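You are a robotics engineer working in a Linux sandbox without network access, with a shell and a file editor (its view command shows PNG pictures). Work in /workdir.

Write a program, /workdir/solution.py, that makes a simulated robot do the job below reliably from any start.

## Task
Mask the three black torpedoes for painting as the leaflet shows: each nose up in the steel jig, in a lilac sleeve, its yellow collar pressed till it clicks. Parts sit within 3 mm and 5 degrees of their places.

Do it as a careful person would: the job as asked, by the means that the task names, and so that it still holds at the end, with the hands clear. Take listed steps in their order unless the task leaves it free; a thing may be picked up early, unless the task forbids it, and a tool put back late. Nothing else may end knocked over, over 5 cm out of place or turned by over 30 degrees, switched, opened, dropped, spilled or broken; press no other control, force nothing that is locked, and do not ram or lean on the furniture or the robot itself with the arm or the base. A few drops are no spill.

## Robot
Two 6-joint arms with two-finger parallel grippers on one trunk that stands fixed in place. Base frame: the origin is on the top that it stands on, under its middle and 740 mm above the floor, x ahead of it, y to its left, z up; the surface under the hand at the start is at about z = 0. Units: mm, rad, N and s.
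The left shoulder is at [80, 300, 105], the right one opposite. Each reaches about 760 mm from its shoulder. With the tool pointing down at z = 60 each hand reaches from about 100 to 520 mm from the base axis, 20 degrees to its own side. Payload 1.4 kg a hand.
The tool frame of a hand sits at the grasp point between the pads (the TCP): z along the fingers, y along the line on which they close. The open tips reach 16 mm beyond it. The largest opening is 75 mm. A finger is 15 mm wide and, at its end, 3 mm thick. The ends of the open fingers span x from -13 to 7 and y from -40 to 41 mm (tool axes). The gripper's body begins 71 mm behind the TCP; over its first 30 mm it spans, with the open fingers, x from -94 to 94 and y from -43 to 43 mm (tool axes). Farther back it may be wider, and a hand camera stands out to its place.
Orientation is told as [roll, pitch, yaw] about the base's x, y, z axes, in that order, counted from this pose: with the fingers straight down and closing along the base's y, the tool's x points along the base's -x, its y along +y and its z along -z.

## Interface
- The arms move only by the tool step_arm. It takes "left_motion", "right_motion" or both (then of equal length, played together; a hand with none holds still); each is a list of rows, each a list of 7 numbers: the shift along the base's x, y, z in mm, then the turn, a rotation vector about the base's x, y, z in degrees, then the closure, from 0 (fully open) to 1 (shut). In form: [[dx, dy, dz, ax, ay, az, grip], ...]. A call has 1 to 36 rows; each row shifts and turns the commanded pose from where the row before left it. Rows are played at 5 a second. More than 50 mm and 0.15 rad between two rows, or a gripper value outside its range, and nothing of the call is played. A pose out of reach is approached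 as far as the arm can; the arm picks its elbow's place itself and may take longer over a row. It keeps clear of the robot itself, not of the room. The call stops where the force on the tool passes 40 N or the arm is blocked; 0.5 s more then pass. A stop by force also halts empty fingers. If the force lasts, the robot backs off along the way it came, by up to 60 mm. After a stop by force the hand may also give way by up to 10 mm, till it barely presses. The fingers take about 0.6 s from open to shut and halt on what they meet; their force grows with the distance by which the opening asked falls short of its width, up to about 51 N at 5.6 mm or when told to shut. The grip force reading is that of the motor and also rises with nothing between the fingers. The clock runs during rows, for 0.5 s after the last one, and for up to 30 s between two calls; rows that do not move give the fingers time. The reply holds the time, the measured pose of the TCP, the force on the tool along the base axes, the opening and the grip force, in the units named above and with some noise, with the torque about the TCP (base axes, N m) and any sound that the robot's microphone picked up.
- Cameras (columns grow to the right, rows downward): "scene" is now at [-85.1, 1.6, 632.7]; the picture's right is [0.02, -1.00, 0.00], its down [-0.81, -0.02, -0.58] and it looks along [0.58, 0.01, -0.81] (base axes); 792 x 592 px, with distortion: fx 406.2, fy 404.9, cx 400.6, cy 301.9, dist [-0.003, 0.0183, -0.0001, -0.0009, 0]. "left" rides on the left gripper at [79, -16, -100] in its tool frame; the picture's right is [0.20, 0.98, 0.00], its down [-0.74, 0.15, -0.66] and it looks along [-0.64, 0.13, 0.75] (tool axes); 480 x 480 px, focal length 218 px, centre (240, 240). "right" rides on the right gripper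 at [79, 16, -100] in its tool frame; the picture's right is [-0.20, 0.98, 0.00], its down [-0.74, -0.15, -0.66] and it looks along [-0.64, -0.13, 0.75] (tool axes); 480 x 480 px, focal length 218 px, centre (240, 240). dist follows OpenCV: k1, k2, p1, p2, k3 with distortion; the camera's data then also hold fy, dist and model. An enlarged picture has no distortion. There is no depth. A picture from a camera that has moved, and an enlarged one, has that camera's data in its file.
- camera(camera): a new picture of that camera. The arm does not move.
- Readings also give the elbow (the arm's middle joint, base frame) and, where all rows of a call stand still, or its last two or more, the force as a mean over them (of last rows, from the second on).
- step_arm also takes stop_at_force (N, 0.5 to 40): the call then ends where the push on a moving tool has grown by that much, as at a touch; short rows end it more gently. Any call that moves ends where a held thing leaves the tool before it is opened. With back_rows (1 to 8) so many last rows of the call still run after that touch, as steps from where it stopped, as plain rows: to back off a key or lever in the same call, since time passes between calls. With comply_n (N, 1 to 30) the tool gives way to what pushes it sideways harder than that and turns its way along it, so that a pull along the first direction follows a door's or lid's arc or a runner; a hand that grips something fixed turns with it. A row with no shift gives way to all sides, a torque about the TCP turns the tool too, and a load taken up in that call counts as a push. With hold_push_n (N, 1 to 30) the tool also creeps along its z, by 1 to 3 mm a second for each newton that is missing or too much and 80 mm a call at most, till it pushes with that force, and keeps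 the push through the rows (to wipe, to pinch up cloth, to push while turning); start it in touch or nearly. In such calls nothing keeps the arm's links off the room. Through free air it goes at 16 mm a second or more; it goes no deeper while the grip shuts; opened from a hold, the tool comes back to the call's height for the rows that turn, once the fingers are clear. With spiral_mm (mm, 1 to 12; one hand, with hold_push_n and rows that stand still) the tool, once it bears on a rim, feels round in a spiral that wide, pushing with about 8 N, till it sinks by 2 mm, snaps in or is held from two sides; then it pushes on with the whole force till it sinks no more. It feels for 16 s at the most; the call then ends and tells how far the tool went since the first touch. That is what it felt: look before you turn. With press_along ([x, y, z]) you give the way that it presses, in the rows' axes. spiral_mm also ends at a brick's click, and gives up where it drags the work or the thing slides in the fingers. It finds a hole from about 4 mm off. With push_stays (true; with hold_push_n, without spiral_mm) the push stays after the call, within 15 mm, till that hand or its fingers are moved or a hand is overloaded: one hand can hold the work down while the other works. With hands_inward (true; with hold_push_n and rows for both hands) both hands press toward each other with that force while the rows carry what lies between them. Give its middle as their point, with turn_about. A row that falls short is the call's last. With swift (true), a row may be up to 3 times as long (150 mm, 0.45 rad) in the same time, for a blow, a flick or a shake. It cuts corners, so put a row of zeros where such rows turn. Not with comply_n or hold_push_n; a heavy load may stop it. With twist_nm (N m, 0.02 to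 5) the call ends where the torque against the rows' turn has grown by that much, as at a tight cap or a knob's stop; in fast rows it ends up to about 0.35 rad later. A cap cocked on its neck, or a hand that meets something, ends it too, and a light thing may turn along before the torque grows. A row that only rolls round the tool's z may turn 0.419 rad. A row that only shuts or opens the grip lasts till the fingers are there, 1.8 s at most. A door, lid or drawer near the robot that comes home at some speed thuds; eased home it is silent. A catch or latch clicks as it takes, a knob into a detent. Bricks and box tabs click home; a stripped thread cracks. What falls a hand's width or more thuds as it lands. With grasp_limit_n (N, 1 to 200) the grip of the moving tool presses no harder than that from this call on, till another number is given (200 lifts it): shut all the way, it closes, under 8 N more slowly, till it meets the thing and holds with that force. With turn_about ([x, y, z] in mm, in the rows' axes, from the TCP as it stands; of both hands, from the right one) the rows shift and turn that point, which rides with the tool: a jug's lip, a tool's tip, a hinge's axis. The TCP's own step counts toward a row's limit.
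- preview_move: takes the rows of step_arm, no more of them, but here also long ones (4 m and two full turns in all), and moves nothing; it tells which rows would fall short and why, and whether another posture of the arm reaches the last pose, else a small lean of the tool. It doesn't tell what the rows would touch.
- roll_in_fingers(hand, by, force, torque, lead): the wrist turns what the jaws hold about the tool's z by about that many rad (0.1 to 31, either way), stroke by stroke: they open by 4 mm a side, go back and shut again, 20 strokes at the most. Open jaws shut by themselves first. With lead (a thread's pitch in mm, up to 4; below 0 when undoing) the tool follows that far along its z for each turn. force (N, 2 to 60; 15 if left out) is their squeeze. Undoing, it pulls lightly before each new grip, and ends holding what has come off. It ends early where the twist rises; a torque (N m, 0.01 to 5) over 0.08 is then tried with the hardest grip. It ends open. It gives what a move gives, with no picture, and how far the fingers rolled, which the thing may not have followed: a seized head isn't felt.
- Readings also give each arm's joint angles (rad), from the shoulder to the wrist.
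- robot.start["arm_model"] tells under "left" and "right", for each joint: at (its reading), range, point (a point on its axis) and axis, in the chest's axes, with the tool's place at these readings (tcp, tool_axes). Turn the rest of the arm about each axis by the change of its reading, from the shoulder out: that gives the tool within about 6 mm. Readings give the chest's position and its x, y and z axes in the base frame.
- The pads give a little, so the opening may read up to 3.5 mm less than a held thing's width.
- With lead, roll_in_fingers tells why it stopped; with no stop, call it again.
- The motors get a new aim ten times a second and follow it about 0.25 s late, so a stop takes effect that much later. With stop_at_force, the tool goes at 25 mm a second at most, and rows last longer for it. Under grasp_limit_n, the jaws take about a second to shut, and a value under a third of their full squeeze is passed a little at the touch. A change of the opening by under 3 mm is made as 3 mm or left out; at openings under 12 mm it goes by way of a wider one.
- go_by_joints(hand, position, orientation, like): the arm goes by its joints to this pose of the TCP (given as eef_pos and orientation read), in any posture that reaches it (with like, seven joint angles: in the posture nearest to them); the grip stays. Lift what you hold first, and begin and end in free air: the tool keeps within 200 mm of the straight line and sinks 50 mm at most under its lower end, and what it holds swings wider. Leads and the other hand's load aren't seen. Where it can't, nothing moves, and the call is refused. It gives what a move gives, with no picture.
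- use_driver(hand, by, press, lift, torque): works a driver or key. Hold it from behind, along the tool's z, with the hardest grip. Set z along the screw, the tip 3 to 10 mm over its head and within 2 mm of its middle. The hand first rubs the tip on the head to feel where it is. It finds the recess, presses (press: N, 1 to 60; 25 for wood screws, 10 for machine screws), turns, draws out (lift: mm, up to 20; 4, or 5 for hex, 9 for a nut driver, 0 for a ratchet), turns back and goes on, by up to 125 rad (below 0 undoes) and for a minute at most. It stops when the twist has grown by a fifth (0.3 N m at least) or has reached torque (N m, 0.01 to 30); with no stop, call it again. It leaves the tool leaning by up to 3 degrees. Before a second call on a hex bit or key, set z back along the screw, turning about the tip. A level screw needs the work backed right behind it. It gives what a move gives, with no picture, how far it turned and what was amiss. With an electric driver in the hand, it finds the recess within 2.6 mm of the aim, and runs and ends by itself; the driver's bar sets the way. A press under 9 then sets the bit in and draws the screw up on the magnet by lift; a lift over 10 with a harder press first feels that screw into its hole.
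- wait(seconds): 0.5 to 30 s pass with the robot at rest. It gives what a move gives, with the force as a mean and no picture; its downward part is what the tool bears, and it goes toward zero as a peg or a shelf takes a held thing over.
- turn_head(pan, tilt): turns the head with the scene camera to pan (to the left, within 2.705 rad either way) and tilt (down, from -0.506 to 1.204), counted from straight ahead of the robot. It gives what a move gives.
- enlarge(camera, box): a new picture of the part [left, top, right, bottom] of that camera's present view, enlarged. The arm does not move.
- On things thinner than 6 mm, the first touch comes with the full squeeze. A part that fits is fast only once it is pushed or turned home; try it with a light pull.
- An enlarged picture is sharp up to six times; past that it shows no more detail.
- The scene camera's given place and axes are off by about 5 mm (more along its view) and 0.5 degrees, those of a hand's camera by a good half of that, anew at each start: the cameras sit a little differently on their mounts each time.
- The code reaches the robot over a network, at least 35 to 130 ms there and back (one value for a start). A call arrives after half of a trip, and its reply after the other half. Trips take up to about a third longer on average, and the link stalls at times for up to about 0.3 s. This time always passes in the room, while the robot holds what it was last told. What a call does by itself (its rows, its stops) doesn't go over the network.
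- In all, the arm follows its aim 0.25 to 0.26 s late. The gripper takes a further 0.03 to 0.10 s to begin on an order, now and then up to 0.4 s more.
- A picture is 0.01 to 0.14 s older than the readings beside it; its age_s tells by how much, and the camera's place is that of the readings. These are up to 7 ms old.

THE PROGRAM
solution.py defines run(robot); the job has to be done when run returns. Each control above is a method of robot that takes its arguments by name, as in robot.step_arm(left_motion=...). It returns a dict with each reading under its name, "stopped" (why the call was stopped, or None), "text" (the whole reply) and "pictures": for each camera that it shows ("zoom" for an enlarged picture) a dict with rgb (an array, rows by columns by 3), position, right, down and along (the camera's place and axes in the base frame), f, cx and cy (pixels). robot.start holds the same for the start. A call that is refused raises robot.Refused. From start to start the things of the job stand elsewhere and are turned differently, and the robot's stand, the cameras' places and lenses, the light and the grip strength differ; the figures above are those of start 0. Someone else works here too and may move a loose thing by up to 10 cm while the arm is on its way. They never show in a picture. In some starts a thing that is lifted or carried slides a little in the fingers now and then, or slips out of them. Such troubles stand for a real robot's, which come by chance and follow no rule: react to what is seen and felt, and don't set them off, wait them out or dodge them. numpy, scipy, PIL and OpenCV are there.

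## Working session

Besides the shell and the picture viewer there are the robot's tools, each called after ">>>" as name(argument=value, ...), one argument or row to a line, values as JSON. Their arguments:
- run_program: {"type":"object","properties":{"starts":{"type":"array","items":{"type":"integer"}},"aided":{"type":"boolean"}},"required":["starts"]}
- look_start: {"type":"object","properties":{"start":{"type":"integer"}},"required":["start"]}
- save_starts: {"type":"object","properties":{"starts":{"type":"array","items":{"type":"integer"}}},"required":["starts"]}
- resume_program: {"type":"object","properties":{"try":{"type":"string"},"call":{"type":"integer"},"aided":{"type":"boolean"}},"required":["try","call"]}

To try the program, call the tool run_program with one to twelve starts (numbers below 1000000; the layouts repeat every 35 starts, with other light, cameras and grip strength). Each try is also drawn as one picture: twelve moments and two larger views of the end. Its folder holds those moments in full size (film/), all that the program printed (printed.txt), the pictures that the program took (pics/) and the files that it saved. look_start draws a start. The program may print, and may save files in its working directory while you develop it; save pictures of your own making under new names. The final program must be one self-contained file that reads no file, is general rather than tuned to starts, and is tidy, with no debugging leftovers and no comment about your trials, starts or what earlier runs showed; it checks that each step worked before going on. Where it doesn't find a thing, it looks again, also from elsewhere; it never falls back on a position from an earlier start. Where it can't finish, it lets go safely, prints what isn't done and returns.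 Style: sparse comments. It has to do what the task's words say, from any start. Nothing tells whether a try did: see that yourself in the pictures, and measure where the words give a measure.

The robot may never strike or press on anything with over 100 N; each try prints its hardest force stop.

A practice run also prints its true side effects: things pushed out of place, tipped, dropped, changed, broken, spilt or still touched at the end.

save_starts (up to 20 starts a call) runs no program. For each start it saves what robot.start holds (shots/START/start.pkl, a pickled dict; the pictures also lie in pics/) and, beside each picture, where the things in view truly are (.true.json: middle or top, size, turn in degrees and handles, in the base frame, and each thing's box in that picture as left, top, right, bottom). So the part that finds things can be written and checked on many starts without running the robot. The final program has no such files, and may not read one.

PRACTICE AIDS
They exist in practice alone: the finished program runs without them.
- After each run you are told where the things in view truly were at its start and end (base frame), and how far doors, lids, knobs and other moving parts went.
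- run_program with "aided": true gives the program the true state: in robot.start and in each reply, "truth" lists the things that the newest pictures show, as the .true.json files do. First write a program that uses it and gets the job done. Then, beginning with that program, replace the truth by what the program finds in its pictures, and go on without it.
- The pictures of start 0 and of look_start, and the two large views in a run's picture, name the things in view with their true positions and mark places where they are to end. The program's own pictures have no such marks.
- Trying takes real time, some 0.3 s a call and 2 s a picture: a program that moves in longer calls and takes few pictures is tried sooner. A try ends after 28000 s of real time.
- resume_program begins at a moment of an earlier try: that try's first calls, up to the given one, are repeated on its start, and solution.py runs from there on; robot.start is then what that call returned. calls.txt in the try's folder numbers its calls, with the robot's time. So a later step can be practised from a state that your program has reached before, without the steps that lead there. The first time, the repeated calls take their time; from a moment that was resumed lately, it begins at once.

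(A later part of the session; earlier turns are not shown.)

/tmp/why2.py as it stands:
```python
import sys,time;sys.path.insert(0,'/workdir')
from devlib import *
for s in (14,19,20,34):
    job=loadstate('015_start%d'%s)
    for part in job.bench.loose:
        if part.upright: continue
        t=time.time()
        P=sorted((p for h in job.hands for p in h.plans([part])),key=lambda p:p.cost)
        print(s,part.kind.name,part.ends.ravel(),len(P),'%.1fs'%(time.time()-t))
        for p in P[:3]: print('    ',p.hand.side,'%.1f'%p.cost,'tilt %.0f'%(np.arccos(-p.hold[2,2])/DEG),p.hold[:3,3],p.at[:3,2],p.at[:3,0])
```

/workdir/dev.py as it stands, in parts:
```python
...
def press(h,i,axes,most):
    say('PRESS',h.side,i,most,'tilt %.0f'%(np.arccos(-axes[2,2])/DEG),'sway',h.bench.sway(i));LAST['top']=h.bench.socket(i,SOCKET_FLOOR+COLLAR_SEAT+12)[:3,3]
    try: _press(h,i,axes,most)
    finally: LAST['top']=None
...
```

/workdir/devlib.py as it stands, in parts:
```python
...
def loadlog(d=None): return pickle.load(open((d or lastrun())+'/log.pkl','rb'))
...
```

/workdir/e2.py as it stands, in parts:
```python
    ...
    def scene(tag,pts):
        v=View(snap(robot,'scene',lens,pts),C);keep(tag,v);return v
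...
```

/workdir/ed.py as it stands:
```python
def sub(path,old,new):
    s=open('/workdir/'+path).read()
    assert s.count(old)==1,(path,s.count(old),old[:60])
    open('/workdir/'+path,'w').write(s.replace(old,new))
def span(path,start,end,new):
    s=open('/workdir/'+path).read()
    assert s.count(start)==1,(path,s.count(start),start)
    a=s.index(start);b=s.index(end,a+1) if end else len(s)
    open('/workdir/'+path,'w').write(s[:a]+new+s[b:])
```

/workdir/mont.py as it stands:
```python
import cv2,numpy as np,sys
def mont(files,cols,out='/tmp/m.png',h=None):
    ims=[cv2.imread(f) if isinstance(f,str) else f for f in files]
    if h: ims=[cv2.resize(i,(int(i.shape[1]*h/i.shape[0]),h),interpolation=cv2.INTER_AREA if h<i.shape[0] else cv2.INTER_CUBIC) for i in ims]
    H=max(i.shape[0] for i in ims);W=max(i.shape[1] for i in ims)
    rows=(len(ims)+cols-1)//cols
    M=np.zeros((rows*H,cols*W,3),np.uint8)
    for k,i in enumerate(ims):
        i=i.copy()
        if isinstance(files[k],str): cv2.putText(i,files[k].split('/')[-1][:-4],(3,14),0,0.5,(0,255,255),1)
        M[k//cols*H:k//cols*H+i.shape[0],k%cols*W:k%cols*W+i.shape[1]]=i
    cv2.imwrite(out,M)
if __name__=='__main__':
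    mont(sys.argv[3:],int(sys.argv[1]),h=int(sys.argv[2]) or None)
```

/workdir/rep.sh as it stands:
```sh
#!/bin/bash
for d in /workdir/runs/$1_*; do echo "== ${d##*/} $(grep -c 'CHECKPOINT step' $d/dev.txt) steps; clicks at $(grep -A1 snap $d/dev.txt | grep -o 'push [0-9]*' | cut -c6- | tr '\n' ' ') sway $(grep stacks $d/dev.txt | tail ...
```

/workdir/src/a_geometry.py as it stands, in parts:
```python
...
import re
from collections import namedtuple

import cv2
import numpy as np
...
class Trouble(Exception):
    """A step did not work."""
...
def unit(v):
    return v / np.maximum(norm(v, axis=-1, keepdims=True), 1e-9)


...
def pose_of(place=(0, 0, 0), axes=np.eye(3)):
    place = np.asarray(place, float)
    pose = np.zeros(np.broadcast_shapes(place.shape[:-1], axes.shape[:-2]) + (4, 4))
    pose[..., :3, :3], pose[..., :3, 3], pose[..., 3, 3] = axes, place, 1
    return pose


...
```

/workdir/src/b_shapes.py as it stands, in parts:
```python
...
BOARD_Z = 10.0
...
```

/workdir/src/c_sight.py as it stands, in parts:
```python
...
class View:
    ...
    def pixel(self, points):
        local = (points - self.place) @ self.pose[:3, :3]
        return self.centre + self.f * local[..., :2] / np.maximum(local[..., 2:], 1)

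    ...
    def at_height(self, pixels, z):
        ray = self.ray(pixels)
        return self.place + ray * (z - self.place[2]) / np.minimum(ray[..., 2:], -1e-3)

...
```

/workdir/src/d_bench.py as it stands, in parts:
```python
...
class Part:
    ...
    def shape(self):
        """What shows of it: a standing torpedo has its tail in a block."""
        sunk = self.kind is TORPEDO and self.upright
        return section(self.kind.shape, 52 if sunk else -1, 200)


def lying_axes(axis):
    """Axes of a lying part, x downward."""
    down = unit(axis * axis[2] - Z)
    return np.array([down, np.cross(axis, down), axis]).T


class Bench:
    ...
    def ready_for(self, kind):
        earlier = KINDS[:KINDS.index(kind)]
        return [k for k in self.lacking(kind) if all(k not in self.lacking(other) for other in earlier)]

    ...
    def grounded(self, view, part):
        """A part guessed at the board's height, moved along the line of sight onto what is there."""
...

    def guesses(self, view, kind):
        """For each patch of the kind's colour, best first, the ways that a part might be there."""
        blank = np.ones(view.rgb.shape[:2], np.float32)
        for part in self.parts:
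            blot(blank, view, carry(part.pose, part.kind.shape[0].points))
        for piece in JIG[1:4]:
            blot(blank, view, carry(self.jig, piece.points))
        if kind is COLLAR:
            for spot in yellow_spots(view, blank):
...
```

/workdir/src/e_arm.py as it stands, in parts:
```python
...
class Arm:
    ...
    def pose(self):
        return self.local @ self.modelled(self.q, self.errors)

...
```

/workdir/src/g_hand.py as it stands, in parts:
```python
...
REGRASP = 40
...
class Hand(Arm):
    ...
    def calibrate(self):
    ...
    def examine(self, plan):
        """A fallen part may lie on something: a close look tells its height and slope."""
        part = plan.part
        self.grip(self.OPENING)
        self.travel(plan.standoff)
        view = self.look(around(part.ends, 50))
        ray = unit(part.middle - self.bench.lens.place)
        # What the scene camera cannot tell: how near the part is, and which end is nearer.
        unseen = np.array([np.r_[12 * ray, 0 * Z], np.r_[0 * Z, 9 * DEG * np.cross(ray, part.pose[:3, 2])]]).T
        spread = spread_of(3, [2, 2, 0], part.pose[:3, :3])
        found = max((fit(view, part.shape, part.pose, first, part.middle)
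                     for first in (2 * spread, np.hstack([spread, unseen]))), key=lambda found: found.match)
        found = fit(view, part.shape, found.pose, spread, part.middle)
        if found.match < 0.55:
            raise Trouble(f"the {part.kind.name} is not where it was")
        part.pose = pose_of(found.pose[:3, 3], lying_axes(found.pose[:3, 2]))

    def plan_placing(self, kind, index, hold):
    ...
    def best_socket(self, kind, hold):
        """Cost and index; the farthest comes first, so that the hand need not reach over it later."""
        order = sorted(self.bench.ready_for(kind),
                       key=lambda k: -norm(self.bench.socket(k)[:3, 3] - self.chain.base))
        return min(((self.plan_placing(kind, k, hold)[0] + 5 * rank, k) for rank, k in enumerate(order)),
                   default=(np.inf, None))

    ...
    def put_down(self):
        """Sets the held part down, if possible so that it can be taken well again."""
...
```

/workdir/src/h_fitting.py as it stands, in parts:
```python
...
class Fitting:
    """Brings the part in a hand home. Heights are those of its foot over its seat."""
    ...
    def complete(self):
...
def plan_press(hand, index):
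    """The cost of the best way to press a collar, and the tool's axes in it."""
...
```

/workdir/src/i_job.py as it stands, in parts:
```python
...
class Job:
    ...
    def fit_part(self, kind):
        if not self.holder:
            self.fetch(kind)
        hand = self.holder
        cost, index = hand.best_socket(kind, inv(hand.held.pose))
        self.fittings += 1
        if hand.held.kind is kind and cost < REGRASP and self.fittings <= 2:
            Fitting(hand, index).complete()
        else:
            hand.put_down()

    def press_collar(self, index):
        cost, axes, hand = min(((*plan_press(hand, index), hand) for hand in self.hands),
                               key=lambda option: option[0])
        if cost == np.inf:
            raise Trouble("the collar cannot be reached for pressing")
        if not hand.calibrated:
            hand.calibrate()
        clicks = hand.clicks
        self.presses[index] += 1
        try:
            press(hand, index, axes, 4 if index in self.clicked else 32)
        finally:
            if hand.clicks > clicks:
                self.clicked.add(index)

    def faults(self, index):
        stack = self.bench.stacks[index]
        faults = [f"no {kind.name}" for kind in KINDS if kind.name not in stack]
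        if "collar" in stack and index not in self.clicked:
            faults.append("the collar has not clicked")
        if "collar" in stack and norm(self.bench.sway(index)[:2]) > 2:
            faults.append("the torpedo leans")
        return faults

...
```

>>> run_program(
  starts=[14,19,20,34,18,21],
  aided=true,
)

```text
start 14: the program ran to its end; ended at 292 s after 208 calls; force stops 0; side effects: none; picture: runs/016_start14/film.png
truly, at the start (base frame, mm): primed torpedo middle [407.0, 80.0, 94.0], turned -90.0 degrees; lilac masking sleeve middle [437.0, -300.0, 59.0], turned -90.0 degrees; primed torpedo middle [372.0, 135.0, 94.0], turned -90.0 degrees; lilac masking sleeve middle [402.0, -355.0, 59.0], turned -90.0 degrees; primed torpedo middle [337.0, 190.0, 94.0], turned -90.0 degrees; lilac masking sleeve middle [367.0, -410.0, 59.0], turned -90.0 degrees; yellow masking collar middle [290.0, -141.0, 16.0], turned 59.0 degrees; yellow masking collar middle [208.0, 16.0, 16.0], turned 139.0 degrees; yellow masking collar middle [271.0, -67.0, 16.0], turned -125.0 degrees; spray jig middle [387.0, -110.0, 33.0], turned -90.0 degrees; masking board middle [357.0, -110.0, 28.0], turned -90.0 degrees; leaflet middle [642.0, -110.0, 133.0], turned -90.0 degrees; blue tray middle [247.0, 635.0, 13.0], turned -90.0 degrees
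truly, at the end (base frame, mm): primed torpedo middle [427.0, 70.0, 68.0], turned -111.0 degrees; lilac masking sleeve middle [437.0, -300.0, 59.0], turned -90.0 degrees; primed torpedo middle [387.0, -45.0, 100.0], turned -122.0 degrees; lilac masking sleeve middle [402.0, -355.0, 59.0], turned -90.0 degrees; primed torpedo middle [387.0, -110.0, 100.0], turned -120.0 degrees; lilac masking sleeve middle [367.0, -410.0, 59.0], turned -90.0 degrees; yellow masking collar middle [290.0, -141.0, 16.0], turned 59.0 degrees; yellow masking collar middle [208.0, 16.0, 16.0], turned 139.0 degrees; yellow masking collar middle [271.0, -67.0, 16.0], turned -125.0 degrees; blue tray middle [247.0, 635.0, 13.0], turned -90.0 degrees; spray jig middle [387.0, -110.0, 33.0], turned -90.0 degrees; masking board middle [357.0, -110.0, 28.0], turned -90.0 degrees
dropped on purpose
the torpedo is not where it was
the torpedo is not where it was
the torpedo is not where it was
the torpedo is not where it was
Not done: right socket: no torpedo, no sleeve, no collar; middle socket: no sleeve, no collar; left socket: no sleeve, no collar

start 19: the program ran to its end; ended at 861 s after 603 calls; force stops 0; side effects: none; picture: runs/016_start19/film.png
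truly, at the start (base frame, mm): primed torpedo middle [406.0, 75.0, 94.0], turned -90.0 degrees; lilac masking sleeve middle [434.0, -306.0, 59.0], turned -90.0 degrees; primed torpedo middle [371.0, 130.0, 94.0], turned -90.0 degrees; lilac masking sleeve middle [399.0, -361.0, 59.0], turned -51.0 degrees; primed torpedo middle [337.0, 185.0, 94.0], turned -91.0 degrees; lilac masking sleeve middle [364.0, -415.0, 59.0], turned -90.0 degrees; yellow masking collar middle [205.0, -16.0, 16.0], turned -63.0 degrees; yellow masking collar middle [239.0, -349.0, 16.0], turned -147.0 degrees; yellow masking collar middle [313.0, -434.0, 16.0], turned -109.0 degrees; blue tray middle [247.0, 635.0, 13.0], turned -90.0 degrees; spray jig middle [385.0, -115.0, 33.0], turned -90.0 degrees; masking board middle [355.0, -115.0, 28.0], turned -90.0 degrees
truly, at the end (base frame, mm): primed torpedo middle [385.0, -180.0, 100.0], turned 152.0 degrees; lilac masking sleeve middle [385.0, -115.0, 105.0], turned -72.0 degrees; primed torpedo middle [386.0, -50.0, 100.0], turned -121.0 degrees; lilac masking sleeve middle [385.0, -180.0, 105.0], turned -35.0 degrees; primed torpedo middle [385.0, -116.0, 100.0], turned -126.0 degrees; lilac masking sleeve middle [386.0, -51.0, 105.0], turned -58.0 degrees; yellow masking collar middle [386.0, -50.0, 160.0], turned -33.0 degrees; yellow masking collar middle [385.0, -180.0, 160.0], turned -88.0 degrees; yellow masking collar middle [385.0, -116.0, 160.0], turned -68.0 degrees; blue tray middle [247.0, 635.0, 13.0], turned -90.0 degrees; spray jig middle [385.0, -115.0, 33.0], turned -90.0 degrees; masking board middle [355.0, -115.0, 28.0], turned -90.0 degrees
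dropped on purpose
dropped on purpose
the collar is not where it was
dropped on purpose
All three torpedoes are masked.

start 20: the program ran to its end; ended at 895 s after 656 calls; force stops 2, the hardest at 48 N; side effects: none; picture: runs/016_start20/film.png
truly, at the start (base frame, mm): primed torpedo middle [357.0, 180.0, 94.0], turned -90.0 degrees; lilac masking sleeve middle [387.0, -200.0, 59.0], turned -90.0 degrees; primed torpedo middle [322.0, 235.0, 94.0], turned -90.0 degrees; lilac masking sleeve middle [352.0, -255.0, 59.0], turned -90.0 degrees; primed torpedo middle [288.0, 290.0, 94.0], turned -84.0 degrees; lilac masking sleeve middle [317.0, -310.0, 59.0], turned -90.0 degrees; yellow masking collar middle [207.0, 84.0, 16.0], turned 77.0 degrees; yellow masking collar middle [242.0, 34.0, 16.0], turned 44.0 degrees; yellow masking collar middle [247.0, -338.0, 16.0], turned -135.0 degrees; spray jig middle [337.0, -10.0, 33.0], turned -90.0 degrees; masking board middle [307.0, -10.0, 28.0], turned -90.0 degrees; leaflet middle [592.0, -10.0, 133.0], turned -90.0 degrees
truly, at the end (base frame, mm): primed torpedo middle [337.0, 56.0, 100.0], turned -96.0 degrees; lilac masking sleeve middle [337.0, -10.0, 105.0], turned -86.0 degrees; primed torpedo middle [337.0, -10.0, 100.0], turned -131.0 degrees; lilac masking sleeve middle [337.0, -75.0, 105.0], turned -33.0 degrees; primed torpedo middle [337.0, -75.0, 100.0], turned -102.0 degrees; lilac masking sleeve middle [337.0, 55.0, 105.0], turned -35.0 degrees; yellow masking collar middle [337.0, -75.0, 160.0], turned -3.0 degrees; yellow masking collar middle [337.0, 56.0, 160.0], turned 49.0 degrees; yellow masking collar middle [337.0, -10.0, 160.0], turned -59.0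 degrees
dropped on purpose
the torpedo is not where it was
dropped on purpose
dropped on purpose
the right arm stopped: stopped in row 4 (right hand): the force on the tool passed its limit at 48 N (the readings are from after the stop); the commanded pose is now the measured one
the right arm stopped: stopped in row 4 (right hand): the force on the tool passed its limit at 40 N (the readings are from after the stop); the commanded pose is now the measured one
Not done: right socket: the collar has not clicked

start 34: the program ran to its end; ended at 235 s after 160 calls; force stops 0; side effects: none; picture: runs/016_start34/film.png
truly, at the start (base frame, mm): primed torpedo middle [357.0, 130.0, 94.0], turned -90.0 degrees; lilac masking sleeve middle [385.0, -250.0, 59.0], turned -90.0 degrees; primed torpedo middle [322.0, 185.0, 94.0], turned -90.0 degrees; lilac masking sleeve middle [352.0, -305.0, 59.0], turned -90.0 degrees; primed torpedo middle [287.0, 240.0, 94.0], turned -105.0 degrees; lilac masking sleeve middle [317.0, -360.0, 59.0], turned -90.0 degrees; yellow masking collar middle [159.0, -10.0, 16.0], turned -99.0 degrees; yellow masking collar middle [205.0, -299.0, 16.0], turned 154.0 degrees; yellow masking collar middle [160.0, -177.0, 16.0], turned -178.0 degrees; spray jig middle [337.0, -60.0, 33.0], turned -90.0 degrees; masking board middle [307.0, -60.0, 28.0], turned -90.0 degrees; leaflet middle [592.0, -60.0, 133.0], turned -90.0 degrees
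truly, at the end (base frame, mm): primed torpedo middle [337.0, 5.0, 100.0], turned -113.0 degrees; lilac masking sleeve middle [387.0, -250.0, 59.0], turned -90.0 degrees; primed torpedo middle [337.0, -61.0, 100.0], turned -110.0 degrees; lilac masking sleeve middle [352.0, -305.0, 59.0], turned -90.0 degrees; primed torpedo middle [278.0, 188.0, 18.0], turned -46.0 degrees; lilac masking sleeve middle [317.0, -360.0, 59.0], turned -90.0 degrees; yellow masking collar middle [159.0, -10.0, 16.0], turned -99.0 degrees; yellow masking collar middle [205.0, -299.0, 16.0], turned 154.0 degrees; yellow masking collar middle [160.0, -177.0, 16.0], turned -178.0 degrees; spray jig middle [337.0, -60.0, 33.0], turned -90.0 degrees
dropped on purpose
no torpedo is within reach
no torpedo is within reach
no torpedo is within reach
Not done: right socket: no torpedo, no sleeve, no collar; middle socket: no sleeve, no collar; left socket: no sleeve, no collar

start 18: the program ran to its end; ended at 707 s after 489 calls; force stops 0; side effects: none; picture: runs/016_start18/film.png
truly, at the start (base frame, mm): primed torpedo middle [407.0, 130.0, 94.0], turned -90.0 degrees; lilac masking sleeve middle [437.0, -250.0, 59.0], turned -90.0 degrees; primed torpedo middle [372.0, 185.0, 94.0], turned -90.0 degrees; lilac masking sleeve middle [402.0, -305.0, 59.0], turned -90.0 degrees; primed torpedo middle [337.0, 240.0, 94.0], turned -90.0 degrees; lilac masking sleeve middle [367.0, -360.0, 59.0], turned -90.0 degrees; yellow masking collar middle [285.0, -378.0, 16.0], turned -62.0 degrees; yellow masking collar middle [278.0, -52.0, 16.0], turned 5.0 degrees; yellow masking collar middle [258.0, -314.0, 16.0], turned 14.0 degrees; spray jig middle [387.0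, -60.0, 33.0], turned -90.0 degrees; masking board middle [357.0, -60.0, 28.0], turned -90.0 degrees; leaflet middle [642.0, -60.0, 133.0], turned -90.0 degrees; blue tray middle [247.0, 685.0, 13.0], turned -90.0 degrees
truly, at the end (base frame, mm): primed torpedo middle [387.0, -60.0, 100.0], turned -117.0 degrees; lilac masking sleeve middle [387.0, -60.0, 105.0], turned -83.0 degrees; primed torpedo middle [387.0, -125.0, 100.0], turned -126.0 degrees; lilac masking sleeve middle [387.0, 5.0, 105.0], turned -39.0 degrees; primed torpedo middle [387.0, 5.0, 100.0], turned 139.0 degrees; lilac masking sleeve middle [388.0, -125.0, 105.0], turned -81.0 degrees; yellow masking collar middle [387.0, 5.0, 160.0], turned -4.0 degrees; yellow masking collar middle [387.0, -125.0, 160.0], turned 45.0 degrees; yellow masking collar middle [387.0, -60.0, 160.0], turned 91.0 degrees; blue tray middle [247.0, 685.0, 13.0], turned -90.0 degrees
dropped on purpose
dropped on purpose
dropped on purpose
All three torpedoes are masked.

start 21: the program ran to its end; ended at 749 s after 524 calls; force stops 0; side effects: none; picture: runs/016_start21/film.png
truly, at the start (base frame, mm): primed torpedo middle [407.0, 80.0, 94.0], turned -90.0 degrees; lilac masking sleeve middle [437.0, -300.0, 59.0], turned -90.0 degrees; primed torpedo middle [372.0, 135.0, 94.0], turned -90.0 degrees; lilac masking sleeve middle [402.0, -355.0, 59.0], turned -90.0 degrees; primed torpedo middle [337.0, 190.0, 94.0], turned -90.0 degrees; lilac masking sleeve middle [367.0, -410.0, 59.0], turned -90.0 degrees; yellow masking collar middle [240.0, -170.0, 16.0], turned -81.0 degrees; yellow masking collar middle [267.0, 18.0, 16.0], turned -39.0 degrees; yellow masking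 collar middle [248.0, -112.0, 16.0], turned -107.0 degrees; spray jig middle [387.0, -110.0, 33.0], turned -90.0 degrees; masking board middle [357.0, -110.0, 28.0], turned -90.0 degrees; leaflet middle [642.0, -110.0, 133.0], turned -90.0 degrees; blue tray middle [247.0, 635.0, 13.0], turned -90.0 degrees
truly, at the end (base frame, mm): primed torpedo middle [387.0, -45.0, 100.0], turned -114.0 degrees; lilac masking sleeve middle [388.0, -175.0, 105.0], turned -75.0 degrees; primed torpedo middle [387.0, -175.0, 100.0], turned -109.0 degrees; lilac masking sleeve middle [387.0, -110.0, 105.0], turned -51.0 degrees; primed torpedo middle [387.0, -110.0, 100.0], turned -122.0 degrees; lilac masking sleeve middle [387.0, -45.0, 105.0], turned -58.0 degrees; yellow masking collar middle [387.0, -110.0, 160.0], turned -44.0 degrees; yellow masking collar middle [375.0, -84.0, 38.0], turned -54.0 degrees; yellow masking collar middle [387.0, -45.0, 160.0], turned -112.0 degrees; spray jig middle [387.0, -110.0, 33.0], turned -90.0 degrees; blue tray middle [247.0, 635.0, 13.0], turned -90.0 degrees; masking board middle [357.0, -110.0, 28.0], turned -90.0 degrees
dropped on purpose
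dropped on purpose
the sleeve does not show in the fingers
the sleeve does not show in the fingers
dropped on purpose
no collar is within reach
no collar is within reach
no collar is within reach
no collar is within reach
Not done: right socket: no collar
```

```bash
cd /workdir && ./rep.sh 016 | grep -v "dropped on purp" | cut -c1-130 | head -90; grep -n -A22 "PRESS right 0" runs/016_start20/dev.txt | cut -c1-170 | head -60
```

```text
== 016_start14 7 steps; clicks at  sway [ 0.2 -0.1][-0.0 0.1]
[43 53s] FORCED DROP torpedo [412.0  43.7  83.0]
[145 192s]    examine  [521.6 142.6  29.5 417.2  11.0  24.2]
[149 203s]        fit examine 0.07 0.57 [ 0.7 -0.8 -0.7 -0.2  0.2 -0.8]
[149 203s] TROUBLE the torpedo is not where it was
[164 212s]    examine  [516.6 140.7  33.3 415.4   7.0  22.7]
[168 230s]        fit examine 0.08 0.46 [-0.6  0.5  0.6  0.1 -0.1  0.4]
[168 230s] TROUBLE the torpedo is not where it was
[183 239s]    examine  [408.2  -7.8  17.5 505.6 128.3  32.5]
[186 254s]        fit examine 0.15 0.88 [-3.0 -2.1 -0.3 -1.2  0.6  1.9]
[186 254s] TROUBLE the torpedo is not where it was
[204 276s]    examine  [410.3  -6.5  14.9 513.4 124.8  33.6]
[207 285s]        fit examine 0.14 0.90 [-2.1 -0.6 -0.4 -0.6  0.2  1.4]
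[207 285s] TROUBLE the torpedo is not where it was
== 016_start18 16 steps; clicks at 12 16 8  sway [0.2 0.2][ 0.1 -0.0][-0.1 0.2]
[44 63s] FORCED DROP torpedo [365.4 129.1 225.1]
[45 65s]    !! None ['heard: thud']
[135 190s]    examine  [351.4 127.9  22.7 196.2 192.2  26.9]
[138 204s]        fit examine 0.85 1.00 [ 1.3 -0.1 -1.0  0.4  0.9  0.3]
[138 204s]    examined [356.1 135.2  23.4 202.0 201.9  21.7] TRUE [279 173  18] t90 8.0
[187 279s] FORCED DROP sleeve [ 369.6 -369.2  149.3]
[315 461s] FORCED DROP collar [333.9 -23.0 186.3]
[316 462s]    !! None ['heard: thud']
== 016_start19 19 steps; clicks at 12 16 16  sway [-0.2 0.1][-0.3 -0.2][-0.2 0.2]
[44 54s] FORCED DROP torpedo [388.0 -46.8 129.3]
[137 163s]    examine  [ 445.7   -9.5   24.0  546.5 -143.9   24.6]
[141 180s]        fit examine 0.84 1.00 [ 0.1 -0.1 -0.4 -0.1 -0.1 -0.0]
[141 180s]    examined [ 452.3   -7.3   14.4  553.6 -141.3   15.2] TRUE [499 -79  17] t90 7.0
[163 228s] PUT DOWN 4.5s [ 246.9 -185.5   85.3]
[173 235s]    examine  [ 278.9 -245.8   18.1  196.5  -99.4   16.8]
[176 248s]        fit examine 1.00 1.00 [ 0.1 -0.1 -0.4  0.2  0.1  0.0]
[176 248s]    examined [ 280.1 -242.9   13.0  194.2  -98.6   20.0] TRUE [ 235 -177   18] t90 7.0
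[271 382s] FORCED DROP sleeve [ 416.5 -358.2  127.8]
[272 383s]    !! None ['heard: thud']
[319 441s]    examine  [ 504.2 -406.9   19.2  411.4 -375.4   18.9]
[322 449s]        fit examine 0.86 1.00 [ 0.1 -0.0 -0.0 -0.0 -0.0  0.0]
[322 449s]    examined [ 505.4 -407.3   17.2  412.5 -376.1   17.7] TRUE [ 453 -395   19] t90 6.0
[344 494s] PUT DOWN 6.0s [288.3  68.4  81.0]
[354 502s]    examine  [241.4  62.8  20.4 339.4  62.9  19.2]
[358 518s]        fit examine 0.92 1.00 [ 0.0 -0.0  0.1  0.0  0.1  0.0]
[358 518s]    examined [239.4  65.4  19.7 337.4  66.7  18.9] TRUE [289  60  19] t90 6.0
[401 585s] TROUBLE the collar is not where it was
[539 778s] FORCED DROP collar [ 294.9 -318.7  107.6]
[540 780s]    !! None ['heard: thud']
== 016_start20 21 steps; clicks at 12 12  sway [-0.5 -0.2][-0.4 -0.3][-0.2 0.6]
[128 159s] FORCED DROP torpedo [324.4 232.6 117.0]
[156 182s]    examine  [319.7 242.3  31.3 486.9 230.7  19.5]
[159 188s]        fit examine 0.79 1.00 [ 3.1 -0.1 -0.4  0.0  0.4  0.1]
[159 188s]    examined [320.7 234.4  66.0 481.3 231.9  17.0] TRUE [409 235  39] t108 4.0
[177 227s] PUT DOWN 4.3s [ 235.3 -118.6   76.0]
[187 235s]    examine  [ 204.4  -74.3   18.2  288.3 -219.8   19.2]
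[190 246s]        fit examine 0.99 1.00 [-0.3  0.3 -1.6 -0.7 -0.4  0.1]
[190 246s]    examined [ 202.7  -72.1   10.2  289.8 -215.6   16.8] TRUE [ 243 -145   17] t90 8.0
[196 254s] TROUBLE the torpedo is not where it was
[208 262s]    examine  [ 184.8   12.4   17.0  266.0 -134.6   19.5]
[211 275s]        fit examine 1.00 1.00 [-0.0  0.0 -0.2 -0.1 -0.0 -0.0]
[211 275s]    examined [ 182.6   16.7   14.4  265.5 -129.3   18.9] TRUE [222 -59  18] t90 7.0
[300 403s] FORCED DROP sleeve [ 354.7 -254.8   69.3]
[400 543s] FORCED DROP collar [307.5  93.4 216.6]
[401 544s]    !! None ['heard: thud']
[577 783s] TROUBLE the right arm stopped: stopped in row 4 (right hand): the force on the tool passed its limit at 48 N (the readi
[596 810s] TROUBLE the right arm stopped: stopped in row 4 (right hand): the force on the tool passed its limit at 40 N (the readi
== 016_start21 20 steps; clicks at 12 12  sway [0.2 0.1][-0.3 0.1][0.1 0.3]
[82 102s] FORCED DROP torpedo [385.5 140.7 113.0]
[136 178s]    examine  [295.0 196.8  16.4 179.2  75.1  15.7]
[139 187s]        fit examine 0.98 1.00 [-0.0 -0.0  0.2  0.0 -0.0  0.0]
[139 187s]    examined [297.7 193.6  18.8 180.7  73.1  17.5] TRUE [235 137  18] t90 7.0
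[263 373s] FORCED DROP sleeve [ 383.1 -206.3  205.8]
[264 375s]    !! None ['heard: thud']
[274 380s]    examine  [ 286.6 -250.7   21.5  379.7 -220.7   28.0]
[277 390s]        fit examine 0.92 1.00 [ 0.1  0.1 -0.8  0.3 -0.9 -0.1]
[277 390s]    examined [ 283.1 -254.0   12.1  366.0 -211.1   41.8] TRUE [ 325 -232   34] t108 10.0
[292 423s] TROUBLE the sleeve does not show in the fingers
[304 437s] TROUBLE the sleeve does not show in the fingers
[320 467s] PUT DOWN 5.5s [274.7 127.7  76.9]
[329 476s]    examine  [193.5 124.3  22.0 291.5 124.7  19.5]
[333 492s]        fit examine 0.92 1.00 [ 0.0  0.0 -0.1 -0.0 -0.3 -0.1]
[333 492s]    examined [189.5 132.0  23.0 287.5 133.9  22.4] TRUE [241 126  19] t90 10.0
[442 660s] FORCED DROP collar [381.3 -91.1 235.1]
[443 661s]    !! None ['heard: thud']
[506 743s] TROUBLE no collar is within reach
[512 743s] TROUBLE no collar is within reach
[518 743s] TROUBLE no collar is within reach
[524 743s] TROUBLE no collar is within reach
== 016_start34 6 steps; clicks at  sway [ 0.1 -0.4][ 0.4 -0.2]
[113 148s] FORCED DROP torpedo [318.1 217.5 116.8]
[114 150s]    !! None ['heard: thud']
[130 172s]    examine  [339.9 243.8  16.3 220.1 126.0  15.0]
[133 179s]        fit examine 0.98 0.88 [-1.0 -1.0 -0.3  0.4 -0.4  0.1]
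[133 179s]    examined [339.9 240.2  11.9 219.4 123.2  10.1] TRUE [278 188  18] t90 9.0
393:[563 761s] PRESS right 0 32 tilt 24 sway [ 0.3  0.3 -0.0]
394-[565 768s]    grip (17,) gap 17.3 N 0.0
395-[566 769s]    slid [ 1.1  0.8 23.2] F [4.3 2.8 3.2] gap 17.3 TRUE [337 -74 160] t180 154.0
396-[567 769s]        fit anchor 1.00 1.00 [ 1.0 -2.0  0.3 -0.0 -0.0  0.0]
397-[571 774s]    slid [1.1 0.6 1.8] F [3.0 3.1 2.0] gap 17.3 TRUE [337 -75 160] t180 154.0
398-[572 776s]    push 4 [-4.1 -1.2 -1.5] F [0.4 0.4 5.4] gap 17.3 TRUE [337 -75 160] t180 154.0
399-[573 778s]    push 8 [-6.3 -1.4 -5.3] F [-0.1 -0.5  8.7] gap 17.3 TRUE [336 -75 157] t179 151.0
400-[574 779s]    push 12 [-8.5 -1.7 -7.9] F [ 0.5  1.2 16.4] gap 17.3 TRUE [334 -74 155] t178 149.0
401-[575 780s]    push 16 [-11.5  -1.4  -9.0] F [-1.8 -1.2 19.2] gap 17.3 TRUE [333 -73 155] t178 148.0
402-[576 782s]    push 20 [-14.0  -2.0 -15.2] F [ 0.0 -0.4 21.3] gap 17.3 TRUE [332 -73 154] t177 148.0
403-[577 783s]    !! stopped in row 4 (right hand): the force on the tool passed its limit at 48 N (the readings are from after the stop); the commanded pose is now the m
404-[577 783s] TROUBLE the right arm stopped: stopped in row 4 (right hand): the force on the tool passed its limit at 48 N (the readings are from after the stop); the co
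405-[577 783s] CHECKPOINT step
406-[578 784s]    !! None ['stops so far: 1, the hardest at 48 N']
407-[579 785s]    !! None ['stops so far: 1, the hardest at 48 N']
408-[579 785s]    grip (40.3,) gap 40.5 N 0.0
409-[580 788s]    !! None ['stops so far: 1, the hardest at 48 N']
410-[581 793s]    !! None ['stops so far: 1, the hardest at 48 N']
411-[586 793s] SURVEY 0.3s [340.8 -11.8] 
412-[586 793s]    stacks s 55.5 c 152.8 TRUE [337 -75 160] t180 154.0 t 16.0[-0.6  0.1] | s 56.2 c 153.1 TRUE [337 -10 160] t0 154.0 t 16.0[-0.4 -0.3] | s 56.2 c 153.2 TR
413:[586 793s] PRESS right 0 32 tilt 24 sway [-0.6  0.1  0.0]
414-[587 799s]    !! None ['stops so far: 1, the hardest at 48 N']
415-[588 800s]    !! None ['stops so far: 1, the hardest at 48 N']
416-[588 800s]    grip (17,) gap 17.3 N 0.0
417-[589 802s]    !! None ['stops so far: 1, the hardest at 48 N']
418-[589 802s]    slid [-2.8 -0.4  9.8] F [3.3 2.3 3.6] gap 17.3 TRUE [336 -75 160] t180 154.0
419-[590 802s]        fit anchor 0.96 1.00 [ 0.8 -1.6  0.4  0.0 -0.0 -0.0]
420-[591 803s]    !! None ['stops so far: 1, the hardest at 48 N']
421-[592 804s]    !! None ['stops so far: 1, the hardest at 48 N']
422-[593 805s]    !! None ['stops so far: 1, the hardest at 48 N']
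423-[594 806s]    !! None ['stops so far: 1, the hardest at 48 N']
424-[594 806s]    slid [ 0.7  0.7 -0.7] F [2.8 2.9 6.1] gap 17.3 TRUE [340 -74 160] t178 153.0
425-[595 809s]    !! None ['stops so far: 1, the hardest at 48 N']
426-[595 809s]    push 4 [-0.4  2.4 -2.2] F [-1.0 -1.5 10.5] gap 17.3 TRUE [340 -74 160] t178 153.0
427-[596 810s]    !! stopped in row 4 (right hand): the force on the tool passed its limit at 40 N (the readings are from after the stop); the commanded pose is now the m
428-[596 810s] TROUBLE the right arm stopped: stopped in row 4 (right hand): the force on the tool passed its limit at 40 N (the readings are from after the stop); the co
429-[596 810s] CHECKPOINT step
430-[597 811s]    !! None ['stops so far: 2, the hardest at 48 N']
431-[598 812s]    !! None ['stops so far: 2, the hardest at 48 N']
432-[598 812s]    grip (40.3,) gap 40.5 N 0.1
433-[599 814s]    !! None ['stops so far: 2, the hardest at 48 N']
434-[600 819s]    !! None ['stops so far: 2, the hardest at 48 N']
435-[605 819s] SURVEY 0.4s [340.8 -11.8] 
--
437:[605 819s] PRESS right 0 32 tilt 24 sway [-0.7  0.1  0.0]
438-[606 825s]    !! None ['stops so far: 2, the hardest at 48 N']
439-[607 826s]    !! None ['stops so far: 2, the hardest at 48 N']
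440-[607 826s]    grip (17,) gap 17.3 N 0.1
441-[608 828s]    !! None ['stops so far: 2, the hardest at 48 N']
442-[608 828s]    slid [ 2.9  0.4 19.4] F [2.5 2.5 3.2] gap 17.3 TRUE [337 -75 160] t180 154.0
443-[609 828s]        fit anchor 1.00 1.00 [ 0.7 -1.9  0.5 -0.0 -0.0  0.0]
444-[610 829s]    !! None ['stops so far: 2, the hardest at 48 N']
445-[611 830s]    !! None ['stops so far: 2, the hardest at 48 N']
446-[612 831s]    !! None ['stops so far: 2, the hardest at 48 N']
447-[613 833s]    !! None ['stops so far: 2, the hardest at 48 N']
448-[613 833s]    slid [ 2.2  2.2 -0.6] F [3.1 2.5 3.3] gap 17.3 TRUE [338 -74 160] t180 154.0
449-[614 835s]    !! None ['stops so far: 2, the hardest at 48 N']
450-[614 835s]    push 4 [ 1.4  2.4 -2.4] F [-2.9 -2.4  6.2] gap 17.3 TRUE [337 -74 160] t180 154.0
451-[615 836s]    !! None ['stops so far: 2, the hardest at 48 N']
452-[615 836s]    push 8 [ 1.7  3.2 -3.1] F [-2.2 -2.5 11.8] gap 17.3 TRUE [338 -74 160] t179 153.0
```

```bash
cd /workdir && grep -nE "PLAN|FIT collar|CHECKPOINT fit|locate" runs/016_start20/dev.txt | tail -18 | cut -c1-170; python3 - <<'E'
import json,glob,collections
c=collections.Counter()
for f in glob.glob('/workdir/shots/*/pics/*scene.true.json'):
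    T=json.load(open(f));T=T if isinstance(T,list) else T.get('things',T)
    for t in T: c[(t['name'],t.get('tilt'))]+=1
print(c)
print([t for t in T if 'collar' in t['name']][0])
print([t for t in T if 'sleeve' in t['name']][0])
E
```

```text
255:[362 488s]    locate [ -2.5   7.3 146.5] mouth 17.9 lean [ 1.0 -0.3] F [ 0.2 -0.6  0.7] gap 17.3 TRUE [337  -2 250] t0 201.0
261:[366 489s]    locate [  0.1   2.7 130.5] mouth 1.9 lean [0.2 0.5] F [2.0 3.4 3.1] gap 17.3 TRUE [337  -6 235] t1 186.0
270:[384 512s] PLAN 2.6s cost 1.0 right collar [210.3  81.9  16.0] tilt 30 head 84
282:[411 552s] PLAN 2.8s cost 0.9 right collar [245.5  32.1  16.0] tilt 30 head 61
287:[426 580s] CHECKPOINT fit
288:[426 580s] FIT collar [340.8  53.3 153.4] head 64
294:[430 587s]    locate [ 0.2  6.3 51.8] mouth 21.2 lean [-1.2 -2.6] F [-1.7 -2.2 -0.8] gap 18.4 TRUE [336  59 213] t1 207.0
300:[434 588s]    locate [-1.0 -3.2 33.9] mouth 3.3 lean [0.6 0.4] F [-1.3 -0.3  0.8] gap 18.4 TRUE [335  50 196] t3 189.0
324:[474 635s] PLAN 1.5s cost 0.7 right collar [ 250.7 -339.5   16.0] tilt 24 head -42
329:[489 659s] CHECKPOINT fit
330:[489 659s] FIT collar [341.1 -11.9 153.4] head 46
336:[493 667s]    locate [-3.0  1.6 49.5] mouth 18.9 lean [-0.6 -0.4] F [-2.8 -2.5 -2.4] gap 17.0 TRUE [335  -8 210] t0 203.0
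342:[497 669s]    locate [ 0.1  2.7 31.3] mouth 0.7 lean [ 0.2 -0.0] F [3.6 4.2 4.4] gap 17.0 TRUE [337  -7 192] t1 186.0
366:[531 714s] PLAN 0.7s cost 1.2 right collar [288.0 183.7  16.0] tilt 30 head 35
371:[542 737s] CHECKPOINT fit
372:[542 737s] FIT collar [341.3 -76.6 153.4] head 38
378:[546 744s]    locate [-3.0  4.3 52.6] mouth 22.0 lean [1.0 0.8] F [-1.0  0.5  2.7] gap 18.0 TRUE [333 -71 214] t179 208.0
384:[550 746s]    locate [ 0.1 -1.0 37.9] mouth 7.3 lean [-0.0  0.1] F [2.2 3.9 3.0] gap 18.0 TRUE [338 -76 199] t179 192.0
Counter({('primed torpedo', 0): 105, ('yellow masking collar', 0): 102, ('lilac masking sleeve', 0): 100, ('spray jig', 0): 35, ('masking board', 0): 35, ('leaflet', 0): 32, ('blue tray', 0): 23, ('lilac masking sleeve', 7): 3, ('lilac masking sleeve', 2): 1})
{'name': 'yellow masking collar', 'centre': [159.0, -10.0, 16.0], 'size': [24.0, 22.0, 12.0], 'yaw': -99.0, 'tilt': 0, 'foot_top_z': [10.0, 22.0], 'box': [366, 347, 380, 362]}
{'name': 'lilac masking sleeve', 'centre': [385.0, -250.0, 59.0], 'size': [19.0, 18.0, 98.0], 'yaw': -90.0, 'tilt': 2, 'foot_top_z': [10.0, 108.0], 'box': [467, 205, 486, 244]}
```

```bash
cd /workdir && cat > /tmp/a.py <<'E'
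import sys;sys.path.insert(0,'/workdir')
from devlib import *
L=loadlog('/workdir/runs/016_start20')
ims=[]
for rng in ((412,431),(532,547)):
  for e in L:
    if rng[0]<=e['n']<=rng[1] and e['tag'] in('anchor','measure_held'):
        print(e['n'],e['cam'],e['tag'])
        im=cv2.imdecode(e['png'],1)[:,:,::-1];im=(255*(im/255)**.6).astype('u1')
        if im.shape[1]>im.shape[0]: im=im[:,100:692]
        ims.append(im)
mont(ims,len(ims)//2,h=320)
E
python3 /tmp/a.py
```

```text
414 right anchor
417 right anchor
428 right anchor
429 right measure_held
430 scene measure_held
534 right anchor
537 right anchor
544 right anchor
545 right measure_held
546 scene measure_held
```

View /tmp/m.png

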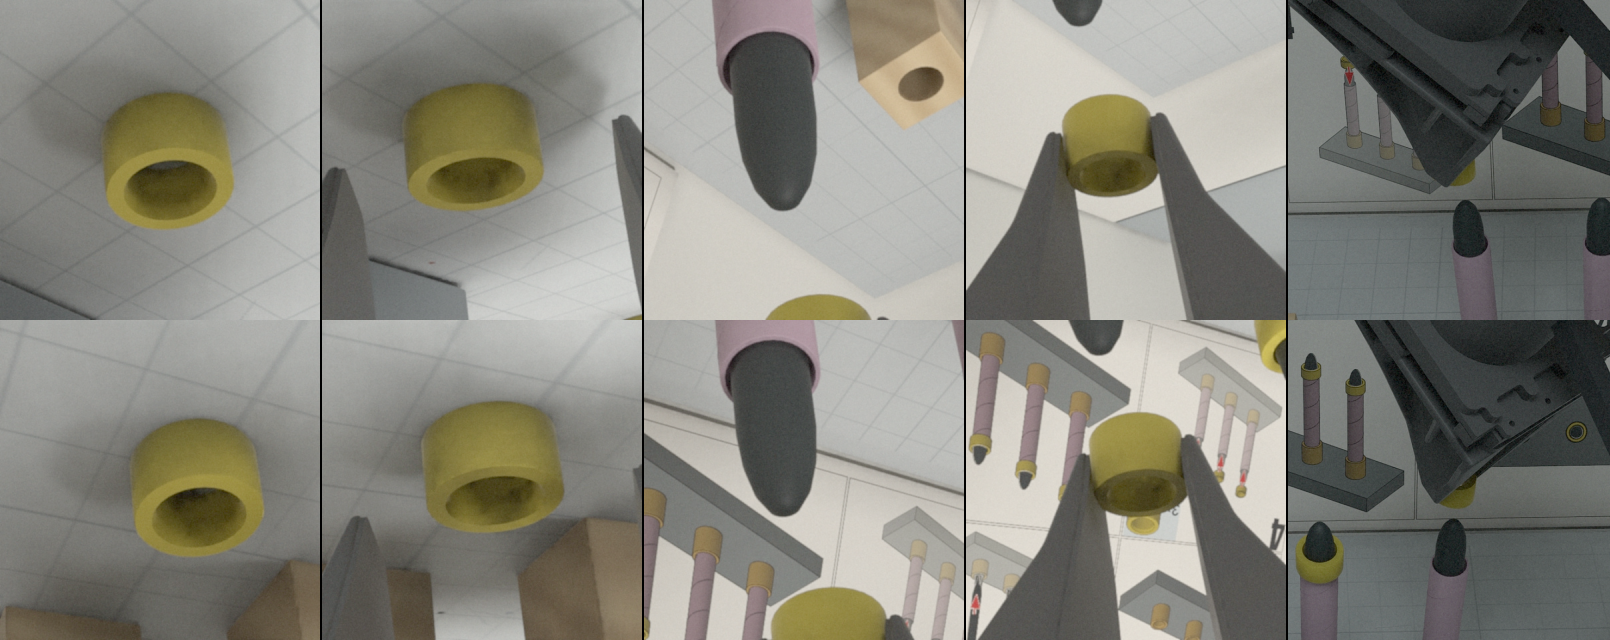

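```bash
cd /workdir && grep -n "heard" runs/016_start20/dev.txt | cut -c1-120; sed -n 384,392p runs/016_start20/dev.txt | cut -c1-200; grep -A9 "PRESS" runs/016_start20/dev.txt | head -12 | cut -c1-150; echo; grep -h -E "t1[78][0-9] " runs/01[0-6]*/dev.txt -l; grep -h "lower 3 " runs/01[56]*/dev.txt | grep -E "t1[78][0-9]" | cut -c1-160
```

```text
276:[401 544s]    !! None ['heard: thud']
316:[462 625s]    !! None ['heard: snap']
358:[520 702s]    !! None ['heard: snap']
[550 746s]    locate [ 0.1 -1.0 37.9] mouth 7.3 lean [-0.0  0.1] F [2.2 3.9 3.0] gap 18.0 TRUE [338 -76 199] t179 192.0
[551 747s]    centre 35 [ 0.1  0.2 34.2] mouth 3.6 lean [-0.1  0.1] F [0.8 2.7 3.3] gap 18.0 TRUE [338 -75 194] t179 188.0
[552 749s]    lower 15 [ 0.5  0.1 15.1] mouth -15.5 lean [-0.1 -0.0] F [2.8 2.5 3.4] gap 21.8 TRUE [338 -75 175] t179 169.0
[553 750s]    lower 12 [ 0.5  0.1 12.2] mouth -18.4 lean [-0.2 -0.0] F [3.2 2.4 2.2] gap 22.1 TRUE [338 -75 173] t179 166.0
[554 752s]    lower 3 [0.6 0.3 3.5] mouth -27.1 lean [-0.2 -0.0] F [3.4 3.1 3.2] gap 22.1 TRUE [338 -75 164] t179 158.0
[556 754s]    grip (45.1,) gap 45.2 N 0.1
[557 756s] CHECKPOINT step
[563 761s] SURVEY 0.4s [340.8 -11.9] 
[563 761s]    stacks s 55.8 c 152.7 TRUE [337 -74 160] t180 154.0 t 16.0[0.3 0.3] | s 56.2 c 153.1 TRUE [337 -10 160] t0 154.0 t 16.0[-0.3 -0.3] | s 56.2 c 153.1 TRUE [337  56 160] t0 154.0 t 16.0[-0.
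[451 606s] PRESS left 2 32 tilt 30 sway [0.5 0.2 0.0]
[453 614s]    grip (17,) gap 17.3 N 0.1
[454 615s]    slid [ 0.9 -0.1 20.7] F [ 3.2 -3.2  2.4] gap 17.3 TRUE [337  55 161] t0 155.0
[455 615s]        fit anchor 1.00 1.00 [ 0.0  1.5  0.5  0.0 -0.0  0.0]
[459 620s]    slid [ 1.2 -0.7  0.9] F [ 2.4 -2.6  2.5] gap 17.3 TRUE [338  55 161] t0 155.0
[460 622s]    push 4 [ 0.7 -0.7 -0.1] F [-0.8  0.8  5.1] gap 17.3 TRUE [338  55 161] t0 155.0
[461 623s]    push 8 [ 1.8 -0.9 -1.0] F [ 1.4 -0.6 10.9] gap 17.3 TRUE [339  54 161] t0 155.0
[462 625s]    !! None ['heard: snap']
[462 625s]    push 12 [ 1.9 -0.7 -2.4] F [ 0.6 -1.1 14.2] gap 17.3 TRUE [339  54 160] t1 154.0
[463 626s]    slid [ 2.8 -1.9 -0.7] F [ 2.7 -2.8  6.3] gap 17.3 TRUE [339  54 160] t1 154.0
--
[511 685s] PRESS right 1 32 tilt 30 sway [ 0.3 -0.1  0.0]

runs/016_start19/dev.txt
runs/016_start20/dev.txt
runs/016_start21/dev.txt
[386 562s]    lower 3 [-1.4 -1.1  3.4] mouth -125.2 lean [0.3 0.1] F [0.0 0.4 2.6] gap 18.9 TRUE [ 384 -181  110] t179 61.0
[554 752s]    lower 3 [0.6 0.3 3.5] mouth -27.1 lean [-0.2 -0.0] F [3.4 3.1 3.2] gap 22.1 TRUE [338 -75 164] t179 158.0
[360 535s]    lower 3 [-1.1 -1.2 -1.7] mouth -130.3 lean [0.7 0.4] F [-2.6 -0.1  1.9] gap 18.7 TRUE [ 389 -176  105] t180 56.0
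```

```bash
cd /workdir && cat > /tmp/e.py <<'E'
import sys;sys.path.insert(0,'/workdir')
from ed import *
sub('src/d_bench.py','''    def guesses(self, view, kind):''','''    def laid_flat(self, part):
        """Where a fallen part is if it lies level, as the scene camera sees it."""
        foot, top = self.lens.at_height(self.lens.pixel(part.ends), BOARD_Z + part.kind.radius)
        middle = pose_of((foot + top) / 2, lying_axes(unit(top - foot)))
        return self.grounded(self.lens, Part(part.kind, middle @ pose_of(-part.kind.length / 2 * Z)))

    def guesses(self, view, kind):''')
sub('src/g_hand.py','''        part.pose = pose_of(found.pose[:3, 3], lying_axes(found.pose[:3, 2]))
''','''        flat = self.bench.laid_flat(part)
        part.pose = pose_of(found.pose[:3, 3], lying_axes(found.pose[:3, 2]))
        if (part.ends - flat.ends)[:, 2].max() < 10:
            part.pose = flat.pose
''')
sub('src/g_hand.py','''        order = sorted(self.bench.ready_for(kind),
''','''        held_too_low = hold[2, 3] < 0.38 * kind.length
        order = sorted([] if held_too_low else self.bench.ready_for(kind),
''')
span('src/i_job.py','        if hand.held.kind is kind and cost < REGRASP','    def faults','''        if hand.held.kind is kind and cost < REGRASP and self.fittings <= 2:
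            with self.listening(hand, index):
                Fitting(hand, index).complete()
        else:
            hand.put_down()

    def press_collar(self, index):
        cost, axes, hand = min(((*plan_press(hand, index), hand) for hand in self.hands),
                               key=lambda option: option[0])
        if cost == np.inf:
            raise Trouble("the collar cannot be reached for pressing")
        if not hand.calibrated:
            hand.calibrate()
        self.presses[index] += 1
        with self.listening(hand, index):
            press(hand, index, axes, 4 if index in self.clicked else 32)

    @contextmanager
    def listening(self, hand, index):
        clicks = hand.clicks
        try:
            yield
        finally:
            if hand.clicks > clicks:
                self.clicked.add(index)

''')
sub('src/a_geometry.py','from collections import namedtuple\n','from collections import namedtuple\nfrom contextlib import contextmanager\n')
E
python3 /tmp/e.py && python3 /tmp/why2.py | head -3 && ./build.sh
```

```text
14 sleeve [ 548.38 -235.77   19.1   452.31 -216.62   22.09] 3 0.4s
     right 53.5 tilt 110 [-9.5  0.  12. ] [ 0.36  0.18 -0.92] [-0.91  0.27 -0.3 ]
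     right 56.4 tilt 128 [-9.5  0.  12. ] [ 0.62  0.08 -0.78] [-0.76  0.31 -0.57]
```

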